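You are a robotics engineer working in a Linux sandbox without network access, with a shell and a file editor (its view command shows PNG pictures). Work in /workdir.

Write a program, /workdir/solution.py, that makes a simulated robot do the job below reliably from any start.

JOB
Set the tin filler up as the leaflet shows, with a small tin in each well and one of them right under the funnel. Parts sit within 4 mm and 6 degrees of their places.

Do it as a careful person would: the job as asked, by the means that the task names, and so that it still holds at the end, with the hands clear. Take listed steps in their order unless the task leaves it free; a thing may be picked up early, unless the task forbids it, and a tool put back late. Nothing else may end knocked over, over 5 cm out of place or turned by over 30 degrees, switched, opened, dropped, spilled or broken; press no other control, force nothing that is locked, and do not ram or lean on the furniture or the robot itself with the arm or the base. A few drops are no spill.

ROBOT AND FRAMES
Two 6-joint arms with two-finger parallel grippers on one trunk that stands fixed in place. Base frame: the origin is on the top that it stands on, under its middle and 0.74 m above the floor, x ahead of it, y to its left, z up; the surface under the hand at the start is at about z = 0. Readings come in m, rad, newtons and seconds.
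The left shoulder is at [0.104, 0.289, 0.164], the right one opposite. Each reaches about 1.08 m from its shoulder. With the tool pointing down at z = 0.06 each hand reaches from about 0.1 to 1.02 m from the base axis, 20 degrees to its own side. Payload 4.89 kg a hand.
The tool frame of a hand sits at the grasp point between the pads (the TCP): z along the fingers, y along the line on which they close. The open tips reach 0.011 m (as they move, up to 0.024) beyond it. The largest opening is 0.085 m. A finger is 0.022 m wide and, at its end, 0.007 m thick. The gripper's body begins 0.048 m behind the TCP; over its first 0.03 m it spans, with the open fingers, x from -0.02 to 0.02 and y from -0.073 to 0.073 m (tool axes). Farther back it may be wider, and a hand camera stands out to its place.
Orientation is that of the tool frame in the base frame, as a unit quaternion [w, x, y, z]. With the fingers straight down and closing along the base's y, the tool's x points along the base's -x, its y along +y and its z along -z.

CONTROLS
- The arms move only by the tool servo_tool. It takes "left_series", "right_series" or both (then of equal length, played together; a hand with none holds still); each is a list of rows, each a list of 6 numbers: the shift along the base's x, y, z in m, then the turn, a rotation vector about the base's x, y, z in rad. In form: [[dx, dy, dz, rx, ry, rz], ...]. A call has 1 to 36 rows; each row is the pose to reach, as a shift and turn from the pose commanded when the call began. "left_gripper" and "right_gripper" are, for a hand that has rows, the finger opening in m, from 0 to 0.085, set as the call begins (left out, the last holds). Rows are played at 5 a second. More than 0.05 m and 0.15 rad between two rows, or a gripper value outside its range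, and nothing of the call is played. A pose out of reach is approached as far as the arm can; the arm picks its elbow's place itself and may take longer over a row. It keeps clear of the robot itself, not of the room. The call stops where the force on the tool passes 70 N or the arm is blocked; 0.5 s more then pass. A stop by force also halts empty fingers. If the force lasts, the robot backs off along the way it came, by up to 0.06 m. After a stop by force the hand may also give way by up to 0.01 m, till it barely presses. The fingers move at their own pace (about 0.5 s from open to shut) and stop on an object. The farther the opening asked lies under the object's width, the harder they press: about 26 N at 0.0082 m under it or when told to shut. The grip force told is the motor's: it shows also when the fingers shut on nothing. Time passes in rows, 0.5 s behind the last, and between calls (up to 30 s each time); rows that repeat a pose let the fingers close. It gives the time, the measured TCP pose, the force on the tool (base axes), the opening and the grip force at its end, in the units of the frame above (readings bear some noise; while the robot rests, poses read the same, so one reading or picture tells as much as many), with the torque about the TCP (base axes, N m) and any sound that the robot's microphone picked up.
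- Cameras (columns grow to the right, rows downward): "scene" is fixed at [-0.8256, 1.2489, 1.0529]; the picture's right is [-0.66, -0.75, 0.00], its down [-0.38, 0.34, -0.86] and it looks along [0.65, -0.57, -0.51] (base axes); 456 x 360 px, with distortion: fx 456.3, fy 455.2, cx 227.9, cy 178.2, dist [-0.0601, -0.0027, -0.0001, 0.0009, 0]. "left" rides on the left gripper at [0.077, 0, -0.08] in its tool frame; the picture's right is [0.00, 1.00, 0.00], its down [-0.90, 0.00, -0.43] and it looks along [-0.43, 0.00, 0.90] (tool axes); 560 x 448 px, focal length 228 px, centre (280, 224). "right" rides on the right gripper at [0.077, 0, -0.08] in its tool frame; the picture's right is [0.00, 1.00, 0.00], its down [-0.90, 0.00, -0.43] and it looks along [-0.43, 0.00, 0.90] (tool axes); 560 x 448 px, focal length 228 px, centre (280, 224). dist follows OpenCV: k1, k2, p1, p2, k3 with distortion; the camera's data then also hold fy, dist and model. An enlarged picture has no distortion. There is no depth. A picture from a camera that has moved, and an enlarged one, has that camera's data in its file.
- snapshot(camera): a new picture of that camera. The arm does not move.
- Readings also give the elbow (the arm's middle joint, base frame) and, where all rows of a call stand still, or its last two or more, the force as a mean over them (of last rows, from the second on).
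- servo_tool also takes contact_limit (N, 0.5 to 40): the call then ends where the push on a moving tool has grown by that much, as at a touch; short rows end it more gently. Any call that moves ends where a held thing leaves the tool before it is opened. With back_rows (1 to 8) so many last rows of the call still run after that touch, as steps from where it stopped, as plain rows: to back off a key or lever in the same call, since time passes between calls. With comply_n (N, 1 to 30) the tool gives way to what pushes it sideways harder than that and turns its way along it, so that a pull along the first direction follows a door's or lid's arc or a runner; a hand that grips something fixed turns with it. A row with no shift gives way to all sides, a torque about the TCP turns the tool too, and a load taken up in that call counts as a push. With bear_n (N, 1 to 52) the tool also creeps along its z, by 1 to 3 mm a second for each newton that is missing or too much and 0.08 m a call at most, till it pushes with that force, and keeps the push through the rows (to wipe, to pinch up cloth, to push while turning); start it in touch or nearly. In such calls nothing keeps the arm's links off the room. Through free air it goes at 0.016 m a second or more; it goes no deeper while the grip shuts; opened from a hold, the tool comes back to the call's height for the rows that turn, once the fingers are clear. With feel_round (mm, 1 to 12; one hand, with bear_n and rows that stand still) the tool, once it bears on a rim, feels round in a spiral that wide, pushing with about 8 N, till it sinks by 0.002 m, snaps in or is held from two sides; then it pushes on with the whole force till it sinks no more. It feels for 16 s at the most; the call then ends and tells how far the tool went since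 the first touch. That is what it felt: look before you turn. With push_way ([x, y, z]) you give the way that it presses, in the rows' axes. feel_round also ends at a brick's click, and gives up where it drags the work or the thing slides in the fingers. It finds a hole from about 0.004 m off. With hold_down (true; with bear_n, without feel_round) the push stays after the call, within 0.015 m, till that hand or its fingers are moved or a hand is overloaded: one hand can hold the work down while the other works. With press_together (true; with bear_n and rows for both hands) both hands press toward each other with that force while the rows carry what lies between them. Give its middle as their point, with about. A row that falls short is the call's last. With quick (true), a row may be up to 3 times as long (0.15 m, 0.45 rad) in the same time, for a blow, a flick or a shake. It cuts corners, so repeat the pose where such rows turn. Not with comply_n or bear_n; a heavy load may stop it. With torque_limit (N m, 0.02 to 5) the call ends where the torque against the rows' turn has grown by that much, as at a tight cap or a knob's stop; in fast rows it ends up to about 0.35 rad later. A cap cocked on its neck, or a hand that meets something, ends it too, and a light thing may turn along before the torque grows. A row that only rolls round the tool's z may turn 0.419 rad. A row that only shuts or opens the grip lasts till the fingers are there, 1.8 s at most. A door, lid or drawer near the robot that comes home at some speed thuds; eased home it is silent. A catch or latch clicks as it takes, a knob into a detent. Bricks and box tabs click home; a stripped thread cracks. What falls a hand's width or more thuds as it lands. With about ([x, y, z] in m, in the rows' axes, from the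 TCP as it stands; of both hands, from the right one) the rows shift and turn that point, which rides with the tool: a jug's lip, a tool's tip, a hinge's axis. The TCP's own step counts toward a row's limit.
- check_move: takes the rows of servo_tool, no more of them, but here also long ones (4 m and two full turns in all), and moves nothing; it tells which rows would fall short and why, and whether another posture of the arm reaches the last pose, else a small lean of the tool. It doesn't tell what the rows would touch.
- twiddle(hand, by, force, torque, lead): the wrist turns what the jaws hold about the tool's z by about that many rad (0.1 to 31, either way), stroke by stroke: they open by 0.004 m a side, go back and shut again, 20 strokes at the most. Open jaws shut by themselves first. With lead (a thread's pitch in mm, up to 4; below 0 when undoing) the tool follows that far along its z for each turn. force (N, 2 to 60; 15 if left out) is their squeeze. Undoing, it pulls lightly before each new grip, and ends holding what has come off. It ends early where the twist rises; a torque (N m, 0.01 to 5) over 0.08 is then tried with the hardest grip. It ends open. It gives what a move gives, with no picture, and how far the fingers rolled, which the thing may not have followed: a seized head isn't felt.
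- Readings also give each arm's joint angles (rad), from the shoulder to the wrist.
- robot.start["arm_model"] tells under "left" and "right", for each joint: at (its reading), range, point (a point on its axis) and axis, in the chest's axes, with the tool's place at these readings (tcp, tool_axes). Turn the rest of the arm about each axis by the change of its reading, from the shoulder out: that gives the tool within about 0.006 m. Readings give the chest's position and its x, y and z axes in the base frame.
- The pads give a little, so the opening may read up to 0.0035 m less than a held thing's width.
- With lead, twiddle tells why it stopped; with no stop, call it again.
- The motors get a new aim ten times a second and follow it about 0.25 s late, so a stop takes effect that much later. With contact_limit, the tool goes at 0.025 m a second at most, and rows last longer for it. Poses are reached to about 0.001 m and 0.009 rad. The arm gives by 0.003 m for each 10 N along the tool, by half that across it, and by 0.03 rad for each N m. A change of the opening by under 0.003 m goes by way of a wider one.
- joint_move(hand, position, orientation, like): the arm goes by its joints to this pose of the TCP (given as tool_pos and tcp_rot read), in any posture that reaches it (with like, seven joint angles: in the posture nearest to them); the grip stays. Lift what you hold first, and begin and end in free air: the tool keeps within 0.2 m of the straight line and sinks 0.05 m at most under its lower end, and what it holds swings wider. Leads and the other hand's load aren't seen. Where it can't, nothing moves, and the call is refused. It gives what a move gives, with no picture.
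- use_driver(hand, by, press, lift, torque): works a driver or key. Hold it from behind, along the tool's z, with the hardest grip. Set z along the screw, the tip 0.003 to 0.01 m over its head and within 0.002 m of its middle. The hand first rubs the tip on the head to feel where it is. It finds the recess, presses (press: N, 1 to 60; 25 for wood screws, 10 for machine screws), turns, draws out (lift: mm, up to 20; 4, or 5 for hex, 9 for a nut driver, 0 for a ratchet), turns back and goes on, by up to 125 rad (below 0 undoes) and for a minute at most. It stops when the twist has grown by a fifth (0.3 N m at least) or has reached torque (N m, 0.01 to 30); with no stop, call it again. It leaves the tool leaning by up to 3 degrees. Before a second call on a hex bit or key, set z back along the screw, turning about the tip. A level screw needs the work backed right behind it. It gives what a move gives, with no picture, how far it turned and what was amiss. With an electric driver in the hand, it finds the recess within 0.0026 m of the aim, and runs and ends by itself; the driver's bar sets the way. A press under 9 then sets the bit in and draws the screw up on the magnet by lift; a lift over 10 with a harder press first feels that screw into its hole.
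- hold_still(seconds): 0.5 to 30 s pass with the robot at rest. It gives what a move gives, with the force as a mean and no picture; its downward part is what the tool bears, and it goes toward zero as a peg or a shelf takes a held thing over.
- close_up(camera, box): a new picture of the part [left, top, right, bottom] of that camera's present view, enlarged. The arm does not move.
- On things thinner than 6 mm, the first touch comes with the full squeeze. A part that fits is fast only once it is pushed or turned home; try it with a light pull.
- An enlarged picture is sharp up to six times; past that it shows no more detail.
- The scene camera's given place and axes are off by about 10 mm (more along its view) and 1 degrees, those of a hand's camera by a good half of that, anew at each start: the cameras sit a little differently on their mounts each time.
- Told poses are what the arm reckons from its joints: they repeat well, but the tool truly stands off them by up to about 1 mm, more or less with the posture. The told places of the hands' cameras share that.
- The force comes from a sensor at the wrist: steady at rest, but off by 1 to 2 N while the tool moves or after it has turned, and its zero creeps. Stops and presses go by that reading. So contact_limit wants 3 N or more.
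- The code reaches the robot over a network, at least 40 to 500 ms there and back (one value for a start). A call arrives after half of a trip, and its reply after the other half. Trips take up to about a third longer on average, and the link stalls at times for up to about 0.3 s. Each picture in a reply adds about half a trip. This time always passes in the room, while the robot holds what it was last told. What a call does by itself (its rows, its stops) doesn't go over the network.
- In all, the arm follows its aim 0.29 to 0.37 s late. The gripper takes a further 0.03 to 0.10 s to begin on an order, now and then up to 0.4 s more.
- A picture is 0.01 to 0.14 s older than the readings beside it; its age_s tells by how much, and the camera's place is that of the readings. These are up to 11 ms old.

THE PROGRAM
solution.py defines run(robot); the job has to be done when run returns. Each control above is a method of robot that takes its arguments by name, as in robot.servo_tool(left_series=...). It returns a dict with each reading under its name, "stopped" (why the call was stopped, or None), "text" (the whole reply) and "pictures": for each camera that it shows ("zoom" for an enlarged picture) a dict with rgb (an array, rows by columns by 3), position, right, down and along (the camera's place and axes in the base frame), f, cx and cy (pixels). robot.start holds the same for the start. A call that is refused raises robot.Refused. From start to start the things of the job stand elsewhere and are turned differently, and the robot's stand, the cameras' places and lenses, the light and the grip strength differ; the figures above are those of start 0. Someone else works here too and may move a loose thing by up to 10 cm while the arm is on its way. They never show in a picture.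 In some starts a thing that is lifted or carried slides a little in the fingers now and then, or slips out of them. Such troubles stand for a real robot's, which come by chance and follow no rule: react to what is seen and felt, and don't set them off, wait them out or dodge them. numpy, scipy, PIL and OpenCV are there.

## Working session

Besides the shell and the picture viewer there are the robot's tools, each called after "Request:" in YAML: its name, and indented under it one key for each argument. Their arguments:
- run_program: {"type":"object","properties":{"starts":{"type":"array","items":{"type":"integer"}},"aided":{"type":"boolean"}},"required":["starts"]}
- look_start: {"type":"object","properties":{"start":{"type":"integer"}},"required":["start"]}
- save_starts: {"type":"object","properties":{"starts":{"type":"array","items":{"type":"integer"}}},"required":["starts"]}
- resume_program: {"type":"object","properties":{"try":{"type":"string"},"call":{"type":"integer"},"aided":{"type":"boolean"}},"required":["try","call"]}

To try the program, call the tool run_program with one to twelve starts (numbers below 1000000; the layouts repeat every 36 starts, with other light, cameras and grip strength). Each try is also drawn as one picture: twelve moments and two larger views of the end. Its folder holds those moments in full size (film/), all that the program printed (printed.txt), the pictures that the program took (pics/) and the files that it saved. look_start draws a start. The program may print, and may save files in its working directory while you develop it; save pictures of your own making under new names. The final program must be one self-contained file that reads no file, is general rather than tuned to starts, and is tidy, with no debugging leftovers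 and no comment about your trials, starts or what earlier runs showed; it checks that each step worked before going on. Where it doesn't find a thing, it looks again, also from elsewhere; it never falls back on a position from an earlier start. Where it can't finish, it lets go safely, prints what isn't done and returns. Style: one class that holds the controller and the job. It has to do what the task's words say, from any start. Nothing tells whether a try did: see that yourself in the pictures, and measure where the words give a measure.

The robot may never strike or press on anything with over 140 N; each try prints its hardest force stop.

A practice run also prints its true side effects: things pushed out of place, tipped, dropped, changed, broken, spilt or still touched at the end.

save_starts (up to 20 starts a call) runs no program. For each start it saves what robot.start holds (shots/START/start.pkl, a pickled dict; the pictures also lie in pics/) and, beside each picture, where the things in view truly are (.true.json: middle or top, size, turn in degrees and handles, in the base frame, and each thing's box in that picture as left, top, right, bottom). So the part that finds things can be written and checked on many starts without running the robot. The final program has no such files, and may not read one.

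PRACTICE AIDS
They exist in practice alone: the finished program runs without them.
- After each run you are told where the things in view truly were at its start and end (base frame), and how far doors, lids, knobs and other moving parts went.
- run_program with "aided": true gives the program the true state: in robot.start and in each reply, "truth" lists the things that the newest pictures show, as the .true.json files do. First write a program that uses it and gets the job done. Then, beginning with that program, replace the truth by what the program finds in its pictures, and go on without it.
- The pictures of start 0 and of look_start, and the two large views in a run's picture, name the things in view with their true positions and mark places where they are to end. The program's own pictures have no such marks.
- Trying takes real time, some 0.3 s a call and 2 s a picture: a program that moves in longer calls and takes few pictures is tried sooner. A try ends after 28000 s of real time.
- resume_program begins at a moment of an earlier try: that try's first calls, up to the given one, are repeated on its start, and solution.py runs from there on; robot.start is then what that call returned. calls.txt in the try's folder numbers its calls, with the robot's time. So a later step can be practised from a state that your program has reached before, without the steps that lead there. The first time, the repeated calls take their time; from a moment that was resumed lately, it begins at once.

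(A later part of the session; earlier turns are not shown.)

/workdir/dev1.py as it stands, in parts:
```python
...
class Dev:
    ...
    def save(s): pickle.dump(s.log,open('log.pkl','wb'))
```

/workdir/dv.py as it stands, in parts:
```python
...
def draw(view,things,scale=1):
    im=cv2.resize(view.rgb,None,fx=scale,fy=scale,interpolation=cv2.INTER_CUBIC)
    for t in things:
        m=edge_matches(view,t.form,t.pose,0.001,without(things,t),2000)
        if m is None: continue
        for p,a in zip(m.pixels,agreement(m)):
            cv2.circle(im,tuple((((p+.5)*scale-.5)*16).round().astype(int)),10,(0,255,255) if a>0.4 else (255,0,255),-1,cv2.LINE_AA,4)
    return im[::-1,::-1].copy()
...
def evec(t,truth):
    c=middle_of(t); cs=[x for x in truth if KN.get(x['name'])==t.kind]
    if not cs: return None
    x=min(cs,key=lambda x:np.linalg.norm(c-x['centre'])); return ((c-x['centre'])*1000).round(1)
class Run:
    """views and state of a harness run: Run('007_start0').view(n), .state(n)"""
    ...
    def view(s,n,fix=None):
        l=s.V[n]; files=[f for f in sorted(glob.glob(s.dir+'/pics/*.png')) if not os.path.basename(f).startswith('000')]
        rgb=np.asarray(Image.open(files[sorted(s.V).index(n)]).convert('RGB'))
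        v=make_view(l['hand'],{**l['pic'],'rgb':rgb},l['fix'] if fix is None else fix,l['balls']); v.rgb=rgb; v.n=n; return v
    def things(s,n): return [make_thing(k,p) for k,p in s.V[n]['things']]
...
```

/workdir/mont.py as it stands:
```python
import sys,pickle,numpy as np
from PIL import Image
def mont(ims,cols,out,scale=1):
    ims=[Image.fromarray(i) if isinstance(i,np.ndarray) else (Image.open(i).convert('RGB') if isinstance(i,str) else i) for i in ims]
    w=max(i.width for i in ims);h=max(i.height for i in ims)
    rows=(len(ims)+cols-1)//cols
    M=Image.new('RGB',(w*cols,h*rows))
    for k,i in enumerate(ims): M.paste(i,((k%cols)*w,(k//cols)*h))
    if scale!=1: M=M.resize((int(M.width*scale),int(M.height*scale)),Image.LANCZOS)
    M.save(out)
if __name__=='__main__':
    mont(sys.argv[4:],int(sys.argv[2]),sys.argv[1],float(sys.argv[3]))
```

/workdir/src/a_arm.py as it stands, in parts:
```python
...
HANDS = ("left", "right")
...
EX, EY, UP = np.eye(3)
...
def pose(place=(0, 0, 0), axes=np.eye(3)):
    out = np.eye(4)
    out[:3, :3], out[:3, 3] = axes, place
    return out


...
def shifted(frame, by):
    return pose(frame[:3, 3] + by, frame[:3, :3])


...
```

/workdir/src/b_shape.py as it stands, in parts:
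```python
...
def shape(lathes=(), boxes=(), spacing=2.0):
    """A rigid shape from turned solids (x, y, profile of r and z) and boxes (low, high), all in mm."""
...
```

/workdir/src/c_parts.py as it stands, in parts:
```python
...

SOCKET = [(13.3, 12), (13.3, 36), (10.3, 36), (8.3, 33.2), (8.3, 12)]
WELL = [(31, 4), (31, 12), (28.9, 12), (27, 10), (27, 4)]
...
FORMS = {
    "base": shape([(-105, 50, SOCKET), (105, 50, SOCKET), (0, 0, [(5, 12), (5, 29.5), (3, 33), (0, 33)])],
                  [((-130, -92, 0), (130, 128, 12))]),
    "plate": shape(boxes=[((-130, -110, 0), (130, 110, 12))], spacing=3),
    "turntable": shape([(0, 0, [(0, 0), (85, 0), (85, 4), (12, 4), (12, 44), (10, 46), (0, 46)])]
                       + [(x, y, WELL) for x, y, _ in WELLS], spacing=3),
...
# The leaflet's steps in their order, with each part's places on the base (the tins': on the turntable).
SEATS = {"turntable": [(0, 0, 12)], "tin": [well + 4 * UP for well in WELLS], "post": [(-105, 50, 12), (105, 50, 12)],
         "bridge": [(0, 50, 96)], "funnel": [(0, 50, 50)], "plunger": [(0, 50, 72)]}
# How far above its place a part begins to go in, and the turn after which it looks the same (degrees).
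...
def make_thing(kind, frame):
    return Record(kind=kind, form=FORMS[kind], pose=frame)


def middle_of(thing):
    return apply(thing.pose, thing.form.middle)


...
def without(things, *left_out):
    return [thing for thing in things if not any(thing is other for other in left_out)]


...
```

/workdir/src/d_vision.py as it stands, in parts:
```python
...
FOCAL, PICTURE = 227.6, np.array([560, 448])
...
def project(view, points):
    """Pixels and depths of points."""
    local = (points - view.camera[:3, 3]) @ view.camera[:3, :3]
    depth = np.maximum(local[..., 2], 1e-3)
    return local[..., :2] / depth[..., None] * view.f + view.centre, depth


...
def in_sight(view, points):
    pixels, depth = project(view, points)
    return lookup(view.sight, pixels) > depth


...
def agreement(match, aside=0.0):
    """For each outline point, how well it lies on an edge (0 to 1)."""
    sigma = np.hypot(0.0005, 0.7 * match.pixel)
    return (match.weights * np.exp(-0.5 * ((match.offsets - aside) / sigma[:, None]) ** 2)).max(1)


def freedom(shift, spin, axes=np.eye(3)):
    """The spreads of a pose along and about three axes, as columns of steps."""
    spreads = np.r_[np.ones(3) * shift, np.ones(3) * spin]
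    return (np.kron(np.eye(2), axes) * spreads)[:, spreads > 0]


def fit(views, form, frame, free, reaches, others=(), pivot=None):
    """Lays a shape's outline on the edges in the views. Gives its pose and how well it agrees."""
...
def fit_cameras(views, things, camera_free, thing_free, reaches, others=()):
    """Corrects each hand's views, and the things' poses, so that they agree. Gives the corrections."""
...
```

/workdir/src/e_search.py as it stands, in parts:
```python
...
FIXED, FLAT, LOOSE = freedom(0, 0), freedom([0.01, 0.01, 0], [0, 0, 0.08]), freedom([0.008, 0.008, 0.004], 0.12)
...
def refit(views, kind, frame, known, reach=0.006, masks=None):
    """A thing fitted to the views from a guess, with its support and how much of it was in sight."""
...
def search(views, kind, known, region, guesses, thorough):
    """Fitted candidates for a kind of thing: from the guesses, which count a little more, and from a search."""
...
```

```bash
cd /workdir && grep -v '   \.' runs/008_start20/trace.txt | grep -v register | cut -c1-240 | awk 'NR<=36 || /post/'
```

```text
[0 0s c0] survey
[44 64s c4] mounts [  5.5  -3.   -7.9  -7.8 -13.7  -6.4] [  2.5   9.3   1.8   3.7 -13.3  -9.5]
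[44 64s c5] refit base [4, 5, 8, 9, 10, 11, 14, 15, 16, 17, 21, 22, 23, 24, 29, 32, 33, 34, 37, 38, 42, 43, 44] sup 0.49 share 11.22 moved [-0.   0.1  0. ] err[ 0.2  0.5 -0. ] T0.0/0 Y-4.8/-5.0
[44 64s c5] refit base [4, 5, 8, 9, 10, 11, 14, 15, 16, 17, 21, 22, 23, 24, 29, 32, 33, 34, 37, 38, 42, 43, 44] sup 0.37 share 11.33 moved [-0.   0.1  0. ] err[ 0.2  0.5 -0. ] T0.0/0 Y175.2/-5.0
[44 64s c6] search leaflet ['0.57@[615.1 -77.  132.2]T62', '0.57@[615.1 -76.9 132.2]T63', '0.41@[613.9  -8.9 132.2]T63', '0.38@[614.4 -36.  132.2]T63', '0.38@[ 615.8 -115.   132.2]T63']
[44 64s c6] identify leaflet ['0.57 err[-25.9   0.   -0.8] T62.5/0 Y1.0/-89.0']
[44 64s c9] search grey tray ['0.25@[365.2 384.6  44.8]T0', '0.14@[ 363.  -194.1   44.8]T0', '0.14@[365.2 384.6  44.8]T0', '0.14@[ 368.8 -194.5   44.8]T0', '0.09@[ 393.7 -194.1   44.8]T0']
[44 64s c9] identify grey tray ['0.25 err[ 0.2 -0.4 -0.3] T0.0/0 Y-90.0/-90.0']
[44 64s c11] search black tray ['0.23@[ 363.2 -194.2    5.5]T0', '0.22@[ 368.8 -194.2    5.5]T0', '0.15@[ 399.3 -224.7    5.5]T0', '0.15@[ 367.5 -190.8    5.5]T0', '0.13@[ 449.8 -193.6    5.5]T0']
[44 64s c11] identify black tray ['0.23 err[-1.8  0.8 -0.5] T0.0/0 Y-89.8/-90.0']
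[44 64s c13] search turntable ['0.28@[ 411.5 -209.5   28. ]T0', '0.17@[ 411.4 -209.8   28. ]T0', '0.13@[ 420.5 -256.    28. ]T0', '0.12@[ 364.5 -192.3   23.2]T4', '0.10@[ 450.1 -175.    28. ]T0']
[44 64s c13] identify turntable ['0.28 err[-0.5  0.5  0. ] T0.0/0 Y10.3/10.0']
[44 64s c14] mounts [  4.4  -2.1  -8.3  -6.2 -11.4  -4.8] [  2.2   9.6   0.7   4.1 -12.4 -11.5]
[44 64s c18] search bridge ['0.25@[365.2 456.9  20.8]T1', '0.00@[ 12.  444.   26.5]T8', '0.00@[  12.  -420.    26.5]T8', '0.00@[  12.  -468.    26.5]T8', '0.00@[ -36. -468.   10.]T0']
[44 64s c18] identify bridge ['0.25 err[ 0.2  1.9 -2.2] T0.7/0 Y0.2/0.0']
[44 64s c20] search tin ['0.34@[ 148.2 -127.7   10. ]T0', '0.32@[ 272.9 -122.7   15. ]T0', '0.28@[ 272.8 -267.1   15. ]T0', '0.17@[  75.9 -361.5   10. ]T0', '0.11@[ 374.  -239.9    6. ]T4']
[44 64s c20] identify tin ['0.34 err[0.2 1.3 0. ] T0.0/0', '0.32 err[-0.1  0.3  0. ] T0.0/0', '0.28 err[-0.2 -0.1  0. ] T0.0/0']
[44 64s c25] search funnel ['0.39@[461.9 246.6  52. ]T0', '0.16@[ 233.1 -499.    35.2]T91', '0.14@[ 217.9 -152.8   36.8]T98', '0.12@[ 218.7 -123.4   43.1]T98', '0.12@[ 218.2 -178.7   38. ]T98']
[44 64s c25] identify funnel ['0.39 err[-0.1  0.6 -1. ] T0.5/0']
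[44 64s c32] search plunger ['0.30@[303.1 311.4  23. ]T72', '0.13@[ 272.2 -454.6   53.6]T126', '0.12@[ 277.6 -411.8   43. ]T127', '0.12@[ 315.7 -361.4   22.1]T72', '0.12@[ 250.2 -430.6   43.7]T122']
[44 64s c32] identify plunger ['0.30 err[ 0.1  0.4 -1. ] T72.0/72']
[44 64s c33] search post ['0.32@[255.5 369.7  58.1]T1', '0.29@[ 231.9 -496.6   53.9]T6', '0.28@[254.9 310.   55.2]T1', '0.23@[   6.7 -311.6   57.5]T1', '0.23@[407.4 565.8  54.5]T2']
[44 64s c33] identify post ['0.32 err[ 0.5 -0.3  2.1] T1.0/0', '0.29 err[ -23.1 -806.6   -2.1] T5.5/0']
[44 64s c33] do_step turntable
[44 64s c33] inspect turntable
[48 105s c34] refit turntable [46, 48] sup 0.48 share 2.00 moved [ 0.3 -0.6  0. ] err[-0.  -0.2  0. ] T0.0/0 Y9.6/10.0
[48 105s c39] plan ('right', 0.47, 0.024, 'take', array([ 412. , -210.2,   48.2]), array([  0.,   0., -10.]), 'put', array([206.7,  57.5,  55.2]), array([  0.,   0., -10.]))
[48 105s c39] pick
[50 114s c40] fit turntable [50] sup 0.45 share 0.99 moved [-0.1 -0.1  0. ] err[-0.1 -0.3  0. ] T0.0/0 Y9.6/10.0
[52 120s c40] fit turntable [52] sup 0.02 share 0.76 moved [-2.9  2.7  0. ] err[ 24.  -35.6   0. ] T0.0/0 Y9.6/11.0
[53 125s c40] pick raised Setback('the turntable has been moved')
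[53 125s c40] do_step raised Setback('the turntable has been moved')
[53 125s c40] do_step turntable
[53 125s c40] find turntable
[61 145s c47] search turntable ['0.38@[ 384.5 -172.3   28. ]T0', '0.37@[ 384.5 -172.3   28. ]T0', '0.17@[ 337.3 -155.9   28. ]T0', '0.16@[ 384.6 -172.4   28. ]T0', '0.16@[ 422.3 -139.6   28. ]T0']
[61 145s c47] identify turntable ['0.38 err[-0.5 -0.3  0. ] T0.0/0 Y10.9/11.0']
[162 391s c70] do_step post
[162 391s c70] inspect post
[166 398s c71] refit post [164, 166] sup 0.48 share 1.59 moved [-0.8  0.2 -2.3] err[-0.3 -0.1 -0.2] T0.0/0
[169 413s c77] fit post [169] sup 0.34 share 0.79 moved [0.5 0.9 0. ] err[ 0.2  0.8 -0.2] T0.0/0
[171 417s c77] fit post [171] sup 0.33 share 0.70 moved [-0.8  2.7  0. ] err[-0.6  3.5 -0.2] T0.0/0
[178 434s c77] fit post [177, 178] sup 0.44 share 1.52 moved [-0.6 -2.9 -3.7] err[ 0.4  0.1 -1.5] T0.5/0
[181 438s c78] fit post [180, 181] sup 0.43 share 1.53 moved [-0.1  0.2 -0.5] err[ 0.6  0.8 -1.2] T0.1/0
[187 448s c79] refit post [186, 187] sup 0.38 share 1.47 moved [-0.   0.3  1.1] err[ 0.4  0.1 -1.4] T0.1/0
[187 448s c79] do_step post
[187 448s c79] inspect post
[195 476s c80] refit post [191, 195] sup 0.15 share 2.00 moved [1.3 0.9 1.2] err[ -81.8 -594.7   -9.9] T1.8/0
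[202 493s c80] refit post [191, 195, 202] sup 0.11 share 3.00 moved [1.3 0.9 1.1] err[ -81.8 -594.7  -10. ] T1.8/0
[202 493s c80] inspect raised Setback('a post is not where it was')
[202 493s c80] do_step raised Setback('a post is not where it was')
[202 493s c80] do_step post
[202 493s c80] find post
[211 517s c88] search post ['0.25@[ 103.5 -510.5   34.3]T90', '0.21@[ 205.7 -529.6   38.1]T76', '0.21@[ 265.5 -545.9   22.1]T104', '0.21@[  77.8 -601.3   40.4]T71', '0.21@[ 256.6 -543.4   24.8]T75']
[211 517s c88] identify post ['0.32 err[ 0.4  0.1 -1.4] T0.1/0', '0.25 err[-211.5 -609.5  -30.7] T90.1/0']
[211 517s c88] do_step post
[211 517s c88] inspect post
[215 530s c89] refit post [213, 215] sup 0.11 share 1.66 moved [-7.1 -0.9 -4. ] err[-218.6 -610.4  -34.7] T93.0/0
[217 535s c89] refit post [213, 215, 217] sup 0.11 share 2.20 moved [-1.7 -1.3  0.3] err[-213.2 -610.9  -30.5] T91.7/0
[217 535s c89] inspect raised Setback('a post is not where it was')
[217 535s c89] do_step raised Setback('a post is not where it was')
[217 535s c89] do_step post
[217 535s c89] find post
[224 549s c96] search post ['0.47@[ 221.5 -644.3   30.7]T97', '0.46@[ 236.7 -635.3   39.2]T78', '0.44@[ 229.4 -640.4   34.5]T79', '0.39@[ 206.7 -636.7   37.8]T100', '0.39@[ 221.7 -624.1   27.9]T98']
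[224 549s c96] identify post ['0.32 err[ 0.4  0.1 -1.4] T0.1/0', '0.47 err[ -93.5 -743.3  -34.3] T97.2/0']
[224 549s c96] do_step post
[224 549s c96] inspect post
[228 564s c97] refit post [226, 228] sup 0.03 share 1.94 moved [-4.  -0.2 -0.9] err[ -97.5 -743.5  -35.2] T98.5/0
[231 573s c97] refit post [226, 228, 231] sup 0.03 share 2.93 moved [-1.9 -0.2  0.8] err[ -95.4 -743.5  -33.5] T98.6/0
[231 573s c97] inspect raised Setback('a post is not where it was')
[231 573s c97] do_step raised Setback('a post is not where it was')
```

```bash
cd /workdir && cat > t8.py <<'E'
from dv import *
R=Run('008_start15'); ims=[]
P=make_thing('post',pose([0.2319,-0.4942,0.004]))
for n in sorted(R.V):
    if n>44: break
    v=R.view(n)
    if in_sight(v,middle_of(P)[None]).any(): 
        im=draw(v,[P]); m=(v.sight<1)[::-1,::-1]; im[m]=(im[m]*0.6+np.array([80,0,0])*0.8).astype(np.uint8); ims.append(im); print(n,v.hand)
Image.fromarray(np.vstack([np.hstack((ims+[ims[0]*0]*3)[i:i+3]) for i in range(0,min(len(ims),6),3)])).save('v/a.png')
E
python3 t8.py
```

```text
31 right
41 right
```

View /workdir/v/a.png

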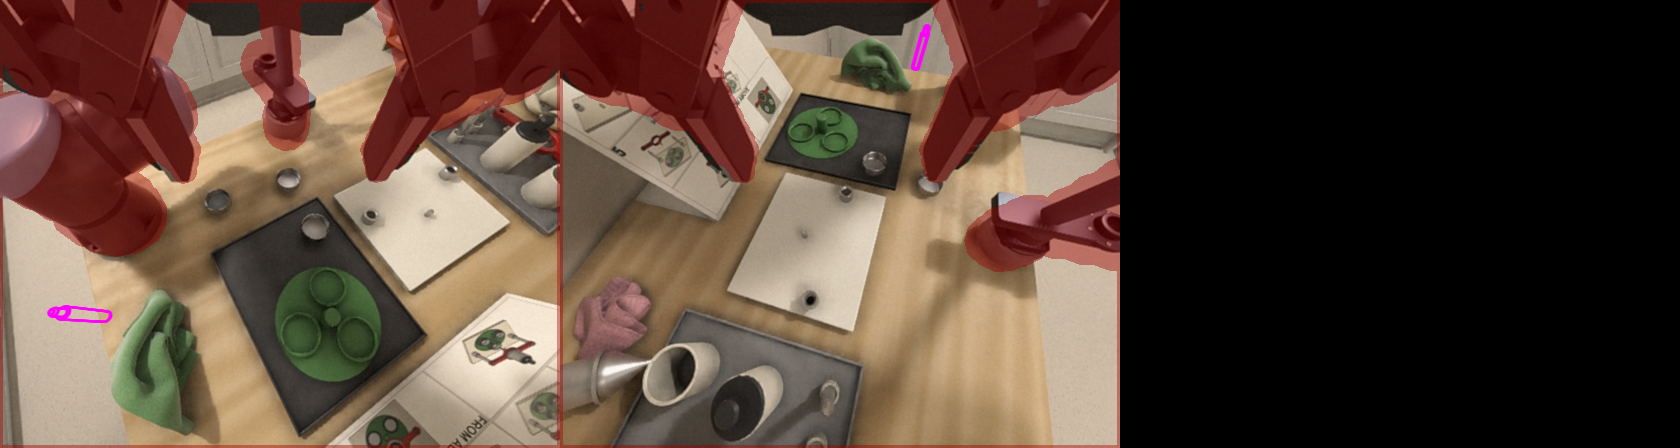

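View /workdir/runs/008_start12/film.png

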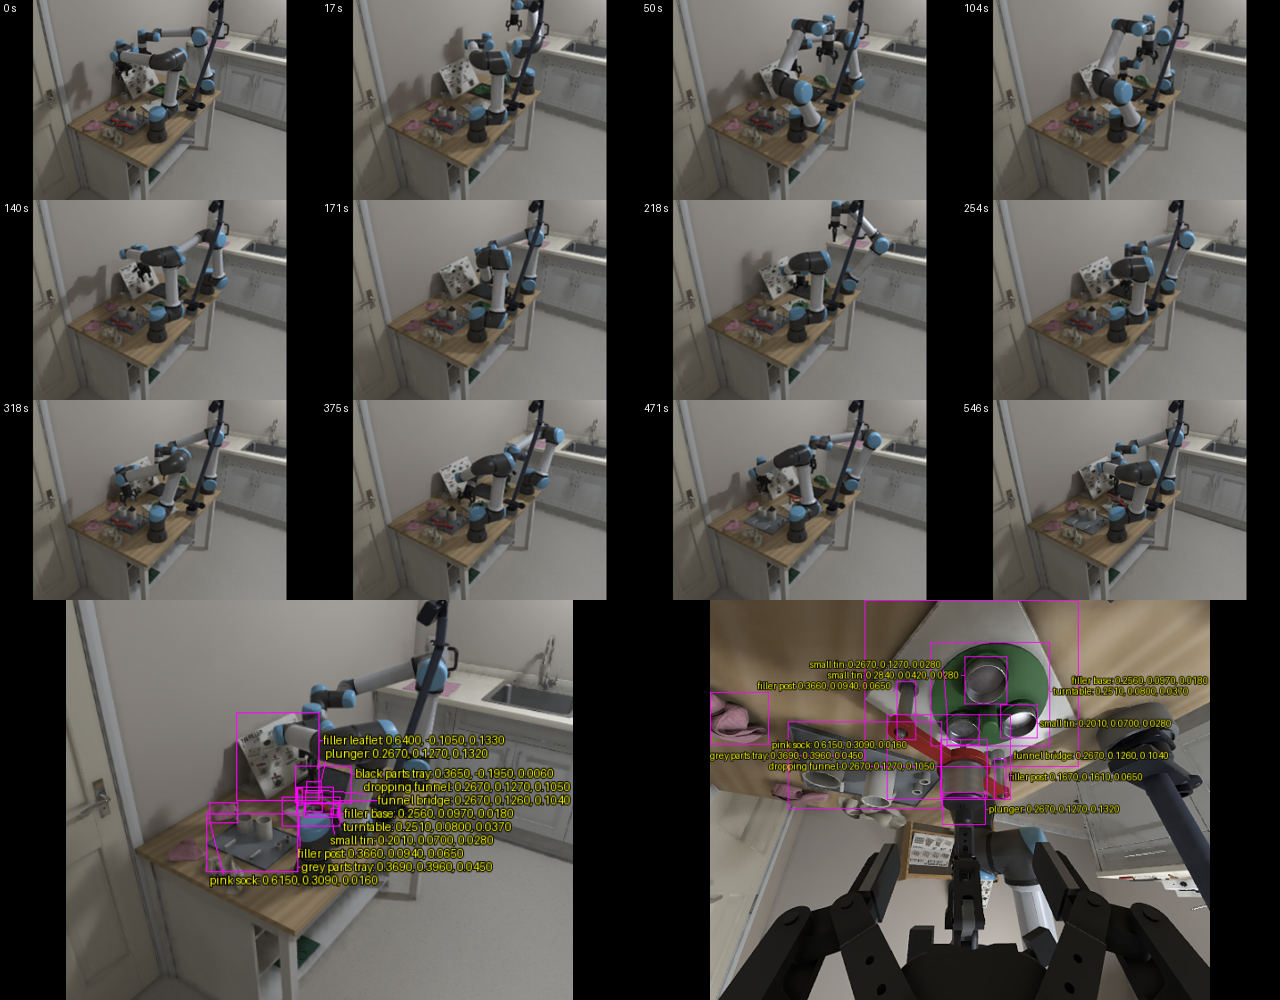

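```bash
cd /workdir && cat > t9.py <<'E'
from dv import *
def mk(z0,z1,top=36,pin=33):
    S=[(13.3,z1),(13.3,top),(10.3,top),(8.3,top-2.8),(8.3,z1)]
    return shape([(-105,50,S),(105,50,S),(0,0,[(5,z1),(5,pin-3.5),(3,pin),(0,pin)])],[((-130,-92,z0),(130,128,z1))])
for s in (12,15,20):
    R=Run(f'008_start{s}'); ns=[n for n in sorted(R.V) if n<=44]
    n1=[n for n in sorted(R.V) if n>44][0]; th=R.things(n1); fx=R.V[n1]['fixes']
    V0=[R.view(n,fx[R.V[n]['hand']]) for n in ns]; V0=[v for v in V0 if v.f>250]; cams=[v.camera.copy() for v in V0]
    truth=sum([R.V[n]['truth'] for n in ns],[])
    for z0,z1 in ((0,12),(0,14),(2,14),(0,13)):
        for v,c in zip(V0,cams): v.camera=c.copy()
        FORMS['base']=mk(z0,z1); b=make_thing('base',th[0].pose.copy())
        fit_cameras(V0,[b],freedom([0.004,0.004,0.01],0.008),FLAT,(0.004,0.003,0.002,0.0015,0.001))
        f=refit(V0,'base',b.pose,[],0.002); out=[]
        for t in th:
            if t.kind in('tin','funnel','plunger','bridge','turntable'):
                r=fit(V0,t.form,t.pose,LOOSE,(0.004,0.002,0.0015),without(th,t)); out.append(evec(make_thing(t.kind,r.pose),truth)[2])
        print(s,z0,z1,round(f.support,3),evec(f,truth),np.array(out))
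E
python3 t9.py
```

```text
12 0 12 0.557 [ 0.3  0.5 -0. ] [-1.8 -2.  -2.   0.1 -1.6 -0.  -1.8]
12 0 14 0.528 [ 0.2  0.5 -0. ] [ 0.1 -0.2 -0.1  0.3  0.2  0.9 -0.1]
12 2 14 0.564 [0.3 0.5 1. ] [ 0.  -0.2 -0.1  1.   0.2  0.7 -0.5]
12 0 13 0.547 [ 0.3  0.5 -0. ] [-0.9 -1.2 -1.1  1.2 -0.7  0.6 -1. ]
15 0 12 0.522 [-0.5  0.4 -0. ] [-1.7 -1.2 -1.  -2.3 -3.5 -2.8 -3.8]
15 0 14 0.498 [-0.6  0.3 -0. ] [-0.   0.1  0.7 -0.4 -1.5  0.2 -2.1]
15 2 14 0.531 [-0.6  0.3  1. ] [-0.1  0.6  0.6 -0.6 -1.8 -1.8 -2.4]
15 0 13 0.514 [-0.5  0.3 -0. ] [-0.9 -0.4 -0.1 -1.4 -2.4 -1.4 -2.9]
20 0 12 0.494 [ 0.2  0.5 -0. ] [-1.1 -1.7 -2.  -0.4 -0.1 -1.6 -1.5]
20 0 14 0.452 [ 0.1  0.4 -0. ] [ 0.8  0.2 -0.1  1.2  2.6  0.1  0.6]
20 2 14 0.491 [0.2 0.5 1. ] [ 0.7  0.2 -0.2  1.1  2.8  0.   0.5]
20 0 13 0.478 [ 0.2  0.4 -0. ] [-0.2 -0.9 -1.   0.4  1.3 -0.9 -0.5]
```

```bash
cd /workdir && grep -v '   \.' runs/008_start12/trace.txt | grep -E 'post|bridge|funnel|plunger|plan' | tail -n 48 | cut -c1-200; ls runs/008_start12 | grep -E 'funnel|plunger|post|bridge' | tr '\n' ' '
```

```text
[100 210s c52] plan ('left', 1.1, 0.052, 'take', array([ 273.7, -266.5,   35. ]), array([  0.,   0., -10.]), 'put', array([201.6,  70.9,  46. ]), array([  0.,   0., -10.]))
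[125 263s c55] plan ('left', 1.11, 0.052, 'take', array([ 115.2, -243.8,   30. ]), array([  0.,   0., -10.]), 'put', array([266.8, 127.9,  46. ]), array([  0.,   0., -10.]))
[146 306s c58] do_step post
[146 306s c58] inspect post
[152 323s c58] refit post [150, 152] sup 0.48 share 1.66 moved [ 0.   0.5 -0.6] err[ 0.2  0.3 -1. ] T0.0/0
[152 323s c62] plan ('left', 1.2, 0.016, 'take', array([278.1, 383.3,  89.6]), array([-7. , -1.1, -7.1]), 'put', array([186.2, 160.3,  97.1]), array([-7.1,  0.5, -7.1]))
[154 331s c62] fit post [154] sup 0.33 share 0.45 moved [-0.6 -0.3  0. ] err[-0.4 -0.  -1. ] T0.0/0
[156 334s c62] fit post [156] sup 0.37 share 0.44 moved [-0.  0.  0.] err[-0.4 -0.  -1. ] T0.0/0
[163 348s c63] fit post [162, 163] sup 0.34 share 1.33 moved [ 0.6  0.6 -1.1] err[-0.2  0.7 -1.2] T0.2/0
[166 351s c63] fit post [165, 166] sup 0.35 share 1.31 moved [-0.1  0.2  0.2] err[ 0.5  0.8 -1.1] T0.1/0
[172 359s c63] refit post [171, 172] sup 0.37 share 1.19 moved [-0.2 -0.2  0.8] err[-0.1  0.3 -1.7] T0.1/0
[172 359s c63] do_step post
[172 359s c63] inspect post
[176 368s c64] refit post [174, 176] sup 0.45 share 1.67 moved [ 0.1  0.6 -0.4] err[ 0.1  0.3 -1.2] T0.1/0
[176 368s c68] plan ('left', 0.99, 0.016, 'take', array([263.1, 301.4,  89.3]), array([-1.1,  7. , -7.1]), 'put', array([355.4,  78.2,  97.1]), array([ 3.9,  5.9, -7.1]))
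[178 375s c69] fit post [178] sup 0.37 share 0.79 moved [-0.1  0.3  0. ] err[ 0.   0.6 -1.2] T0.1/0
[180 378s c69] fit post [180] sup 0.41 share 0.68 moved [-0.1  0.5  0. ] err[-0.   1.1 -1.2] T0.1/0
[188 396s c70] fit post [187, 188] sup 0.43 share 1.64 moved [-0.5 -0.6 -0.6] err[ 0.5  0.4 -1.7] T0.2/0
[191 399s c70] fit post [190, 191] sup 0.43 share 1.64 moved [-0.1 -0.1  0.1] err[ 0.3  0.9 -1.4] T0.1/0
[197 407s c71] refit post [196, 197] sup 0.38 share 1.53 moved [0.1 0.5 1. ] err[ 0.1  0.6 -1.5] T0.1/0
[197 407s c71] do_step bridge
[197 407s c71] inspect bridge
[201 416s c72] refit bridge [199, 201] sup 0.39 share 1.99 moved [ 0.2 -0.4  1.4] err[-0.2  0.9 -0.5] T1.4/0 Y1.0/1.0
[201 416s c73] plan ('left', 1.33, 0.022, 'take', array([422.7, 467.3,  42.6]), array([ -0. ,   0.2, -10. ]), 'put', array([318.6, 110.1, 122.3]), array([  0.,   0., -10.]))
[203 419s c73] fit bridge [203] sup 0.30 share 0.83 moved [-0.1 -0.   0. ] err[-0.4  0.8 -0.5] T1.4/0 Y1.0/1.0
[205 424s c73] fit bridge [205] sup 0.31 share 0.80 moved [0.2 0.2 0. ] err[-0.1  1.  -0.5] T1.4/0 Y1.0/1.0
[212 438s c74] fit bridge [211, 212] sup 0.27 share 1.66 moved [-0.8  0.5  0.2] err[ 0.   0.4 -0.8] T0.1/1 Y-18.6/-18.0
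[215 441s c74] fit bridge [214, 215] sup 0.27 share 1.65 moved [ 0.1 -0.2 -0.2] err[-0.3  0.8 -0. ] T0.2/1 Y-18.6/-18.0
[222 449s c75] fit bridge [221, 222] sup 0.29 share 1.64 moved [0.2 0.4 0.1] err[-0.3  0.9 -0.6] T0.3/1 Y-19.1/-19.0
[228 456s c75] refit bridge [227, 228] sup 0.29 share 1.72 moved [ 0.3 -1.1  2.5] err[-0.1  0.7  0.5] T2.3/0 Y-18.5/-19.0
[228 456s c76] do_step funnel
[228 456s c76] inspect funnel
[232 463s c76] refit funnel [230, 232] sup 0.57 share 2.00 moved [ 0. -0. -0.] err[ 0.5  0.4 -1.1] T0.0/0
[232 463s c79] plan ('left', 0.4, 0.056, 'take', array([569.5, 197.4,  89.4]), array([  0.,   0., -10.]), 'put', array([266.6, 127.8, 140. ]), array([  0.,   0., -10.]))
[234 471s c80] fit funnel [234] sup 0.54 share 1.00 moved [-0.3 -0.1  0. ] err[ 0.2  0.3 -1.1] T0.0/0
[236 474s c80] fit funnel [236] sup 0.53 share 1.00 moved [-0.  -0.1  0. ] err[ 0.2  0.2 -1.1] T0.0/0
[243 488s c81] fit funnel [242, 243] sup 0.39 share 1.60 moved [-0.2  1.  -0.2] err[-0.1  1.  -0.8] T0.4/1
[246 490s c81] fit funnel [245, 246] sup 0.40 share 1.56 moved [-0.2  0.2 -0. ] err[ 0.1  1.2 -1. ] T0.5/1
[252 498s c82] refit funnel [251, 252] sup 0.48 share 1.81 moved [ 0.3 -0.1  1. ] err[-0.2  0.7 -1.5] T0.2/0
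[252 498s c82] do_step plunger
[252 498s c82] inspect plunger
[256 506s c83] refit plunger [254, 256] sup 0.40 share 1.52 moved [-0.4 -0.5  0.8] err[-0.6  0.3 -1.4] T0.3/0
[256 506s c89] plan ('left', 0.5, 0.023600000000000003, 'take', array([354.5, 346.5, 122.3]), array([ -0.,  -0., -10.]), 'put', array([266.6, 127.8, 188.2]), array([  0.,   0., -10.]))
[259 520s c89] fit plunger [259] sup 0.38 share 0.98 moved [0.4 0.3 0. ] err[-0.2  0.6 -1.4] T0.3/0
[261 522s c90] fit plunger [261] sup 0.42 share 0.73 moved [-0.2 -0.4  0. ] err[-0.4  0.2 -1.4] T0.3/0
[268 535s c90] fit plunger [267, 268] sup 0.37 share 1.34 moved [-0.3  0.7 -0. ] err[-0.2  0.2 -1.3] T0.6/0
[271 538s c91] fit plunger [270, 271] sup 0.38 share 1.35 moved [-0.   0.2  0.2] err[ 0.1  0.8 -1.3] T0.2/0
[277 545s c92] refit plunger [276, 277] sup 0.33 share 1.58 moved [0.1 0.2 1.1] err[-0.3  1.  -1.4] T0.4/0
o152_refit_post.jpg o154_fit_post.jpg o156_fit_post.jpg o163_fit_post.jpg o166_fit_post.jpg o172_refit_post.jpg o176_refit_post.jpg o178_fit_post.jpg o180_fit_post.jpg o188_fit_post.jpg o191_fit_post.jpg o197_refit_post.jpg o201_refit_bridge.jpg o203_fit_bridge.jpg o205_fit_bridge.jpg o212_fit_bridge.jpg o215_fit_bridge.jpg o222_fit_bridge.jpg o228_refit_bridge.jpg o232_refit_funnel.jpg o234_fit_funnel.jpg o236_fit_funnel.jpg o243_fit_funnel.jpg o246_fit_funnel.jpg o252_refit_funnel.jpg o256_refit_plunger.jpg o259_fit_plunger.jpg o261_fit_plunger.jpg o268_fit_plunger.jpg o271_fit_plunger.jpg o277_refit_plunger.jpg 
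```

```bash
cd /workdir && cat > ov.py <<'E'
import sys,glob,numpy as np
from PIL import Image
# ov.py RUN n1 n2 ... -> v/a.png : stack of overlays
d=glob.glob(f'/workdir/runs/{sys.argv[1]}')[0]; tiles=[]
for n in sys.argv[2:]:
    im=np.asarray(Image.open(sorted(glob.glob(f'{d}/o{int(n):03d}_*.jpg'))[0]))
    tiles+=[im[:,i:i+560] for i in range(0,im.shape[1],560)]
c=min(len(tiles),3 if len(tiles)!=4 else 2); tiles+=[tiles[0]*0]*(-len(tiles)%c)
Image.fromarray(np.vstack([np.hstack(tiles[i:i+c]) for i in range(0,len(tiles),c)])).save('/workdir/v/a.png')
E
python3 ov.py 008_start12 232 191 215
```

```text
(no output)
```

View /workdir/v/a.png

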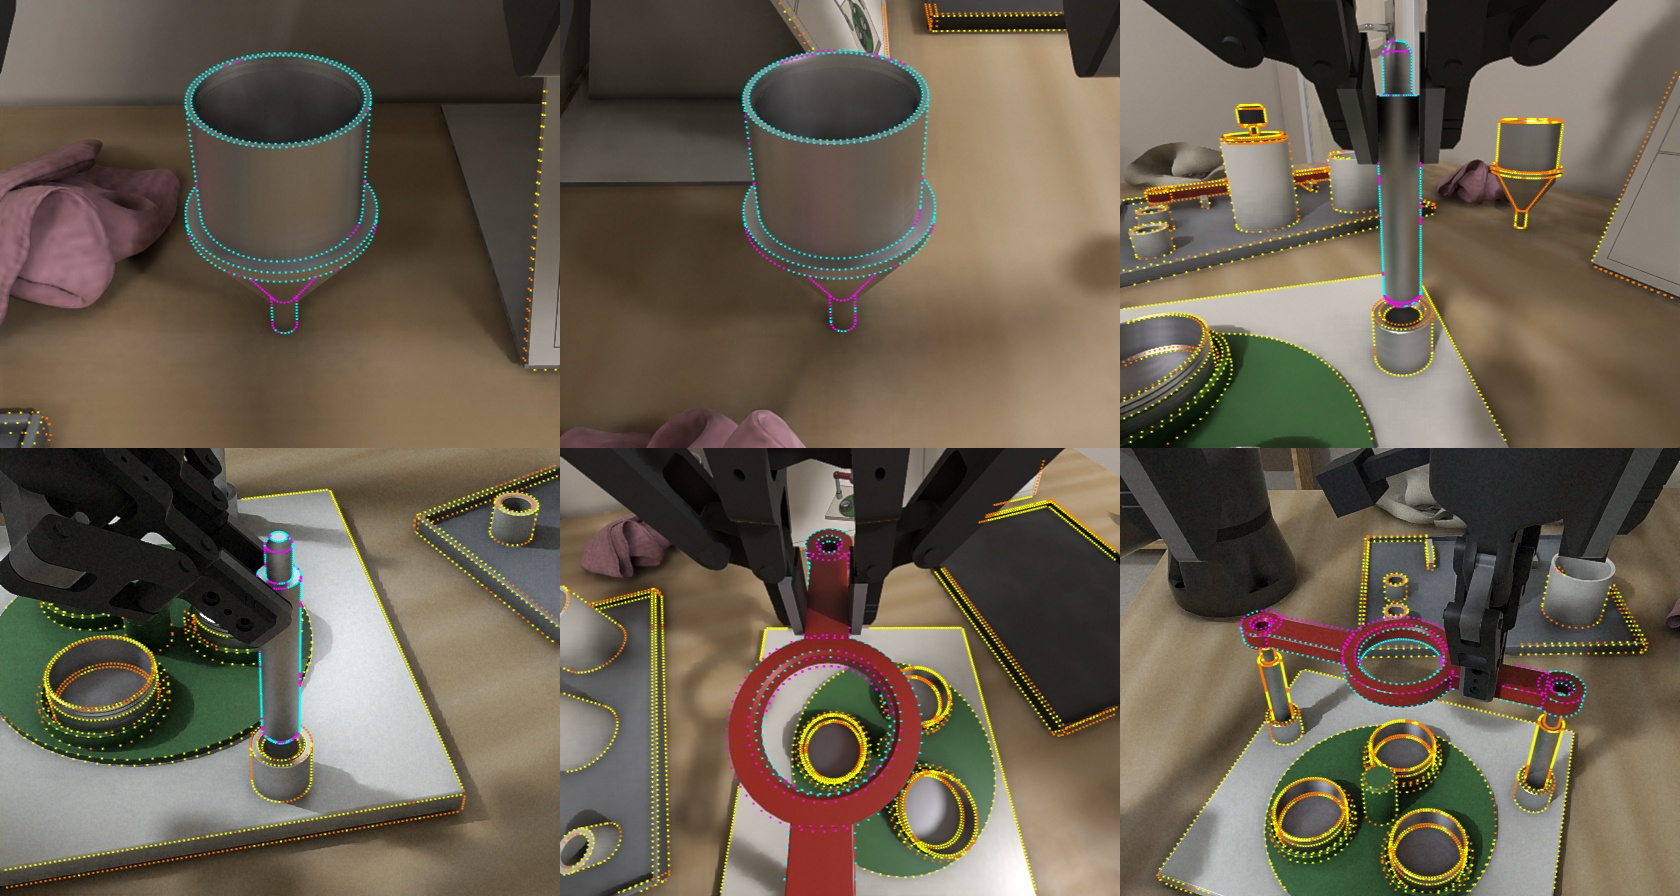

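```bash
cd /workdir && python3 - <<'E'
import re
p='src/c_parts.py'; s=open(p).read()
s=s.replace("SOCKET = [(13.3, 12), (13.3, 36), (10.3, 36), (8.3, 33.2), (8.3, 12)]","SOCKET = [(13.3, 14), (13.3, 36), (10.3, 36), (8.3, 33.2), (8.3, 14)]")
s=s.replace("[(5, 12), (5, 29.5)","[(5, 14), (5, 29.5)").replace("[((-130, -92, 0), (130, 128, 12))]","[((-130, -92, 2), (130, 128, 14))]").replace("[((-130, -110, 0), (130, 110, 12))]","[((-130, -110, 2), (130, 110, 14))]")
s=s.replace('"turntable": [(0, 0, 12)]','"turntable": [(0, 0, 14)]').replace("[(-105, 50, 12), (105, 50, 12)]","[(-105, 50, 14), (105, 50, 14)]").replace('"bridge": [(0, 50, 96)], "funnel": [(0, 50, 50)], "plunger": [(0, 50, 72)]','"bridge": [(0, 50, 98)], "funnel": [(0, 50, 52)], "plunger": [(0, 50, 74)]')
open(p,'w').write(s)
E
cat > pfit2.py <<'E'
from dv import *
# shape parameters by Gauss-Newton on edge offsets; poses refitted in between
def sets_of(run,kinds):
    R=Run(run); ns=[n for n in sorted(R.V) if n<=44]
    n1=[n for n in sorted(R.V) if n>44][0]; th=R.things(n1); fx=R.V[n1]['fixes']
    V0=[R.view(n,fx[R.V[n]['hand']]) for n in ns]; V0=[v for v in V0 if v.f>250]
    d=fit_cameras(V0,[th[0]],freedom([0.004,0.004,0.01],0.008),FLAT,(0.004,0.003,0.002,0.0015,0.001)); fx={h:fx[h]@d[h] for h in HANDS}
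    out=[]; import re
    if 'base' in kinds: out.append(Record(kind='base',views=V0,pose=th[0].pose,others=th[1:]))
    for l in open(R.dir+'/trace.txt'):
        m=re.search(r'\] (refit|fit) (\w+) \[(\d+), (\d+)\] sup (0\.\d+)',l)
        if m and m[2] in kinds and float(m[5])>0.26:
            nn=[int(m[3]),int(m[4])]; V=[R.view(n,fx[R.V[n]['hand']]) for n in nn]; T=R.things(nn[1])
            for t in T:
                if t.kind in SEATS and np.linalg.norm((t.pose-th[0].pose)[:2,3])<0.13: t.pose=shifted(t.pose,0.0015*UP)
            t=min([t for t in T if t.kind==m[2]],key=lambda t:sum(np.linalg.norm(project(v,middle_of(t))[0]-PICTURE/2) for v in V))
            out.append(Record(kind=m[2],views=V,pose=t.pose,others=without(T,t)))
    return out
def optimise(kind,make,p,sets,rounds=3,step=0.6):
    def ev(p,re=False):
        form=make(**p); tot=0
        for s in sets:
            r=fit(s.views,form,s.pose,FLAT if kind=='base' else LOOSE,(0.002,0.0012) if re else (0.0012,),s.others)
            if re: s.pose=r.pose
            tot+=sum(agreement(m).mean()*m.share for m in r.matches if m)
        return tot/len(sets)
    for it in range(rounds):
        best=ev(p,True); best=ev(p)
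        for k in p:
            for sg in (1,-1):
                moved=False
                while True:
                    q={**p,k:round(p[k]+sg*step,2)}; e=ev(q)
                    if e>best+0.0005: best,p,moved=e,q,True
                    else: break
                if moved: break
        print(kind,round(best,3),p,flush=True); step*=0.6
    return p
MK={'funnel':(lambda rs,zs,rc,zc,rf,z0,z1,r,top,ri:shape([(0,0,[(0,top-106),(rs,top-106),(rs,zs),(rc,zc),(rc,z0),(rf,z0),(rf,z1),(r,z1),(r,top),(ri,top),(25,58),(0,15)])]),dict(rs=5,zs=14,rc=28,zc=46,rf=33,z0=58,z1=62,r=28,top=106,ri=26.3)),
'post':(lambda rb,zb,r,zs,rp,zp,rt:shape([(0,0,[(0,0),(rb,0),(r,zb),(r,zs),(rp,zs),(rp,zp),(rt,102),(0,102)])],spacing=1),dict(rb=6,zb=3,r=8,zs=84,rp=5,zp=98.7,rt=3)),
'base':(lambda ro,top,ri,pz,pt,pr,y0,y1,hx:shape([(x,50,[(ro,14),(ro,top),(ri,top),(8.3,top-2.8),(8.3,14)]) for x in(-105,105)]+[(0,0,[(5,14),(5,pz),(pr,pt),(0,pt)])],[((-hx,y0,2),(hx,y1,14))]),dict(ro=13.3,top=36,ri=10.3,pz=30.5,pt=34,pr=3,y0=-92,y1=128,hx=130)),
'plunger':(lambda za,ra,zb,rb,zc,rl,zd,rm,ze,zk,rk,zl,rt:shape([(0,0,[(0,0),(1,0),(3,4),(3,za),(ra,za),(rb,zb),(rb,zc),(rl,zc),(rl,zd),(rm,ze),(3,ze),(3,zk),(rk-.8,zk),(rk,zk+1.5),(rk,zl),(rt,116),(0,116)])],spacing=1.5),dict(za=76,ra=22.4,zb=80,rb=24.5,zc=84,rl=28.8,zd=87.2,rm=26.7,ze=89,zk=97.5,rk=11.8,zl=113,rt=8.5)),
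'bridge':(lambda ri,ro,rc,ei,eo,ec,w,h:shape([(0,0,[(ri,0),(ro,0),(ro,h),(rc,h),(ri,9.5),(ri,0)])]+[(x,0,[(ei,0),(eo,0),(eo,h),(ec,h),(ei,9.6),(ei,0)]) for x in(105,-105)],[((37.3,-w,0),(96,w,h)),((-96,-w,0),(-37.3,w,h))]),dict(ri=28.5,ro=38.9,rc=30.6,ei=5.7,eo=14.3,ec=7.6,w=11,h=12)),
}
if __name__=='__main__':
    for kind in sys.argv[1:]:
        sets=sum([sets_of(f'008_start{s}',[kind]) for s in ((12,15,20) if kind in('post',) else (12,))],[])[:8]
        optimise(kind,*MK[kind],sets)
E
(python3 pfit2.py funnel plunger base > p1.txt 2>&1 &); timeout 560 python3 pfit2.py post bridge; sleep 20; cat p1.txt
```

```text
post 0.824 {'rb': 5.4, 'zb': 1.8, 'r': 8, 'zs': 84.6, 'rp': 5, 'zp': 98.7, 'rt': 3}
post 0.83 {'rb': 6.48, 'zb': 1.8, 'r': 8, 'zs': 84.96, 'rp': 5, 'zp': 98.7, 'rt': 3}
post 0.831 {'rb': 6.26, 'zb': 1.8, 'r': 8, 'zs': 84.96, 'rp': 5, 'zp': 98.7, 'rt': 3}
bridge 0.975 {'ri': 29.1, 'ro': 38.3, 'rc': 29.4, 'ei': 5.1, 'eo': 13.7, 'ec': 5.8, 'w': 9.8, 'h': 11.4}
bridge 0.983 {'ri': 29.1, 'ro': 38.3, 'rc': 29.4, 'ei': 5.1, 'eo': 14.06, 'ec': 5.8, 'w': 9.8, 'h': 11.76}
bridge 0.985 {'ri': 29.1, 'ro': 38.3, 'rc': 29.18, 'ei': 5.1, 'eo': 14.06, 'ec': 5.8, 'w': 9.8, 'h': 11.54}
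funnel 1.067 {'rs': 4.4, 'zs': 16.4, 'rc': 25.6, 'zc': 46, 'rf': 33, 'z0': 58.6, 'z1': 63.2, 'r': 28, 'top': 106, 'ri': 26.3}
funnel 1.087 {'rs': 4.76, 'zs': 16.04, 'rc': 25.6, 'zc': 46.36, 'rf': 33, 'z0': 58.96, 'z1': 62.84, 'r': 28, 'top': 106, 'ri': 26.3}
funnel 1.092 {'rs': 4.76, 'zs': 15.6, 'rc': 25.6, 'zc': 46.58, 'rf': 33, 'z0': 58.96, 'z1': 63.06, 'r': 28, 'top': 106, 'ri': 26.3}
plunger 0.794 {'za': 76, 'ra': 22.4, 'zb': 80.6, 'rb': 24.5, 'zc': 84, 'rl': 28.8, 'zd': 86.6, 'rm': 26.7, 'ze': 89, 'zk': 97.5, 'rk': 11.8, 'zl': 112.4, 'rt': 8.5}
plunger 0.814 {'za': 76, 'ra': 22.04, 'zb': 80.6, 'rb': 24.5, 'zc': 83.64, 'rl': 28.8, 'zd': 86.6, 'rm': 27.06, 'ze': 89.36, 'zk': 97.5, 'rk': 11.8, 'zl': 112.4, 'rt': 8.86}
plunger 0.819 {'za': 76.44, 'ra': 22.04, 'zb': 80.6, 'rb': 24.5, 'zc': 83.64, 'rl': 28.8, 'zd': 86.16, 'rm': 27.06, 'ze': 89.36, 'zk': 97.5, 'rk': 11.8, 'zl': 112.4, 'rt': 8.86}
base 7.817 {'ro': 13.3, 'top': 36.6, 'ri': 9.7, 'pz': 29.3, 'pt': 34, 'pr': 3, 'y0': -92, 'y1': 128, 'hx': 130}
base 7.904 {'ro': 13.3, 'top': 36.6, 'ri': 9.7, 'pz': 28.94, 'pt': 33.64, 'pr': 3, 'y0': -92, 'y1': 127.64, 'hx': 130}
base 7.909 {'ro': 13.3, 'top': 36.6, 'ri': 9.7, 'pz': 28.94, 'pt': 33.64, 'pr': 3, 'y0': -92, 'y1': 127.64, 'hx': 130}
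```

```bash
cd /workdir && grep -E "\. . 3 \[0. 0. 0.\]" runs/008_start12/trace.txt | cut -c1-150 | awk 'NR%2==1'; awk -F'[][ ]' '$2>=213 && $2<=227' runs/008_start12/trace.txt | cut -c1-170
```

```text
[54 107s c41]    . r 3 [0. 0. 0.] {'gripper': 0.015} lag [ 0.   0.  -0.1  0.   0.   0. ] F [ 0.1 -0.2 -1. ] w24.1 g32.2  
[81 172s c47]    . l 3 [0. 0. 0.] {'gripper': 0.043} lag [ 0.   0.  -0.1  0.   0.   0. ] F [ 0.2 -0.3  1. ] w51.6 g28.7  
[107 229s c52]    . l 3 [0. 0. 0.] {'gripper': 0.043} lag [ 0.   0.1 -0.1  0.   0.   0. ] F [0.3 0.5 0.6] w51.9 g32.3  
[132 280s c56]    . l 3 [0. 0. 0.] {'gripper': 0.043} lag [ 0.   0.  -0.1  0.   0.   0. ] F [0.2 0.1 0.8] w51.3 g25.9  
[158 337s c62]    . l 3 [0. 0. 0.] {'gripper': 0.007} lag [-0.1  0.  -0.1  0.   0.   0. ] F [0.2 0.  0.3] w15.7 g26.7  
[182 381s c69]    . l 3 [0. 0. 0.] {'gripper': 0.007} lag [ 0.   0.1 -0.1  1.2  1.4  0.5] F [ 0.3 -0.5  0.4] w15.7 g28.8  
[207 427s c73]    . l 3 [0. 0. 0.] {'gripper': 0.013} lag [-0.2 -0.7 -0.1 -0.   0.1 -8. ] F [-1.   0.2  0.2] w22.0 g27.0  
[238 477s c80]    . l 3 [0. 0. 0.] {'gripper': 0.047} lag [ 0.9  0.4 -0.5  0.   0.   0. ] F [-0.2  0.2  0.8] w56.0 g26.3  
[263 526s c90]    . l 3 [0. 0. 0.] {'gripper': 0.0146} lag [-0.1 -0.2 -0.2  3.3 -5.  -2.8] F [-0.4  0.1 -0.2] w23.5 g32.4  
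[213 441s c74]    . l 4 [  0.4  -0.6 -17.2] {'t_limit': 10} lag [-0.2 -0.2 -0.1 -2.3 -0.1 -1.3] F [-0.3  0.  -0.9] w22.0 g27.6  
[215 441s c74] register [0.1 0.1 0.1] [ 0.1 -1.4 -0.1]
[215 441s c74] fit bridge [214, 215] sup 0.27 share 1.65 moved [ 0.1 -0.2 -0.2] err[-0.3  0.8 -0. ] T0.2/1 Y-18.6/-18.0
[216 443s c75]    . l 1 [-0.2  0.1 -2.8] {'t_limit': 10} lag [-0.2  0.4 -0.7 -0.4  0.1  5.3] F [-0.8  0.2 -0.7] w22.0 g27.2  
[217 445s c75]    . l 5 [ -0.1   0.  -21.7] {'t_limit': 5} lag [-0.5  0.  -2.8 -2.6 -2.   0.8] F [-0.2  0.7  0.9] w22.0 g27.4 stopped in row 5 (left hand): the force on t
[218 446s c75]    . l 1 [-0.6  0.2 -3.3] {'t_limit': 14} lag [ 0.2 -0.1 -3.1  1.   0.4 -3. ] F [0.9 0.3 7.2] w22.0 g28.0  
[219 448s c75]    . l 5 [ 0.   0.  21.4] {'t_limit': 25} lag [ 0.5 -0.3  3.5  4.6  3.3 -2. ] F [ 0.5  0.7 -1. ] w22.0 g27.4  
[220 449s c75]    . l 1 [ 0.7 -0.4  3.5] {'t_limit': 10} lag [ 0.2  0.5 -0.4 -0.9  0.7  3.3] F [-0.3 -0.3 -0.1] w22.0 g27.3  
[222 449s c75] register [0.  0.2 0. ] [ 0.1 -1.3 -0.2]
[222 449s c75] fit bridge [221, 222] sup 0.29 share 1.64 moved [0.2 0.4 0.1] err[-0.3  0.9 -0.6] T0.3/1 Y-19.1/-19.0
[223 450s c75]    . l 1 [-0.2 -0.1 -2.9] {'t_limit': 10} lag [-0.3  0.   0.5 -9.   2.  -4. ] F [-0.7  0.2 -0.6] w22.0 g28.1  
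[224 452s c75]    . l 5 [ -0.    0.1 -21.4] {'t_limit': 5} lag [-0.1  0.2 -3.1  4.8 -4.6  1.6] F [-0.5  0.4  0.8] w22.0 g27.1 stopped in row 5 (left hand): the force on t
[224 452s c75] release left right
[225 454s c75]    . l 3 [0. 0. 0.] {'gripper': 0.032} lag [0. 0. 0. 0. 0. 0.] F [-0.3  0.6  0.3] w31.9 g0.0  
[226 456s c75]    . l 6 [ 0.  0. 30.] {'t_limit': 15} lag [ 0.  -0.2  0.4  0.   0.   0. ] F [0.4 0.6 0. ] w31.9 g0.0  
```

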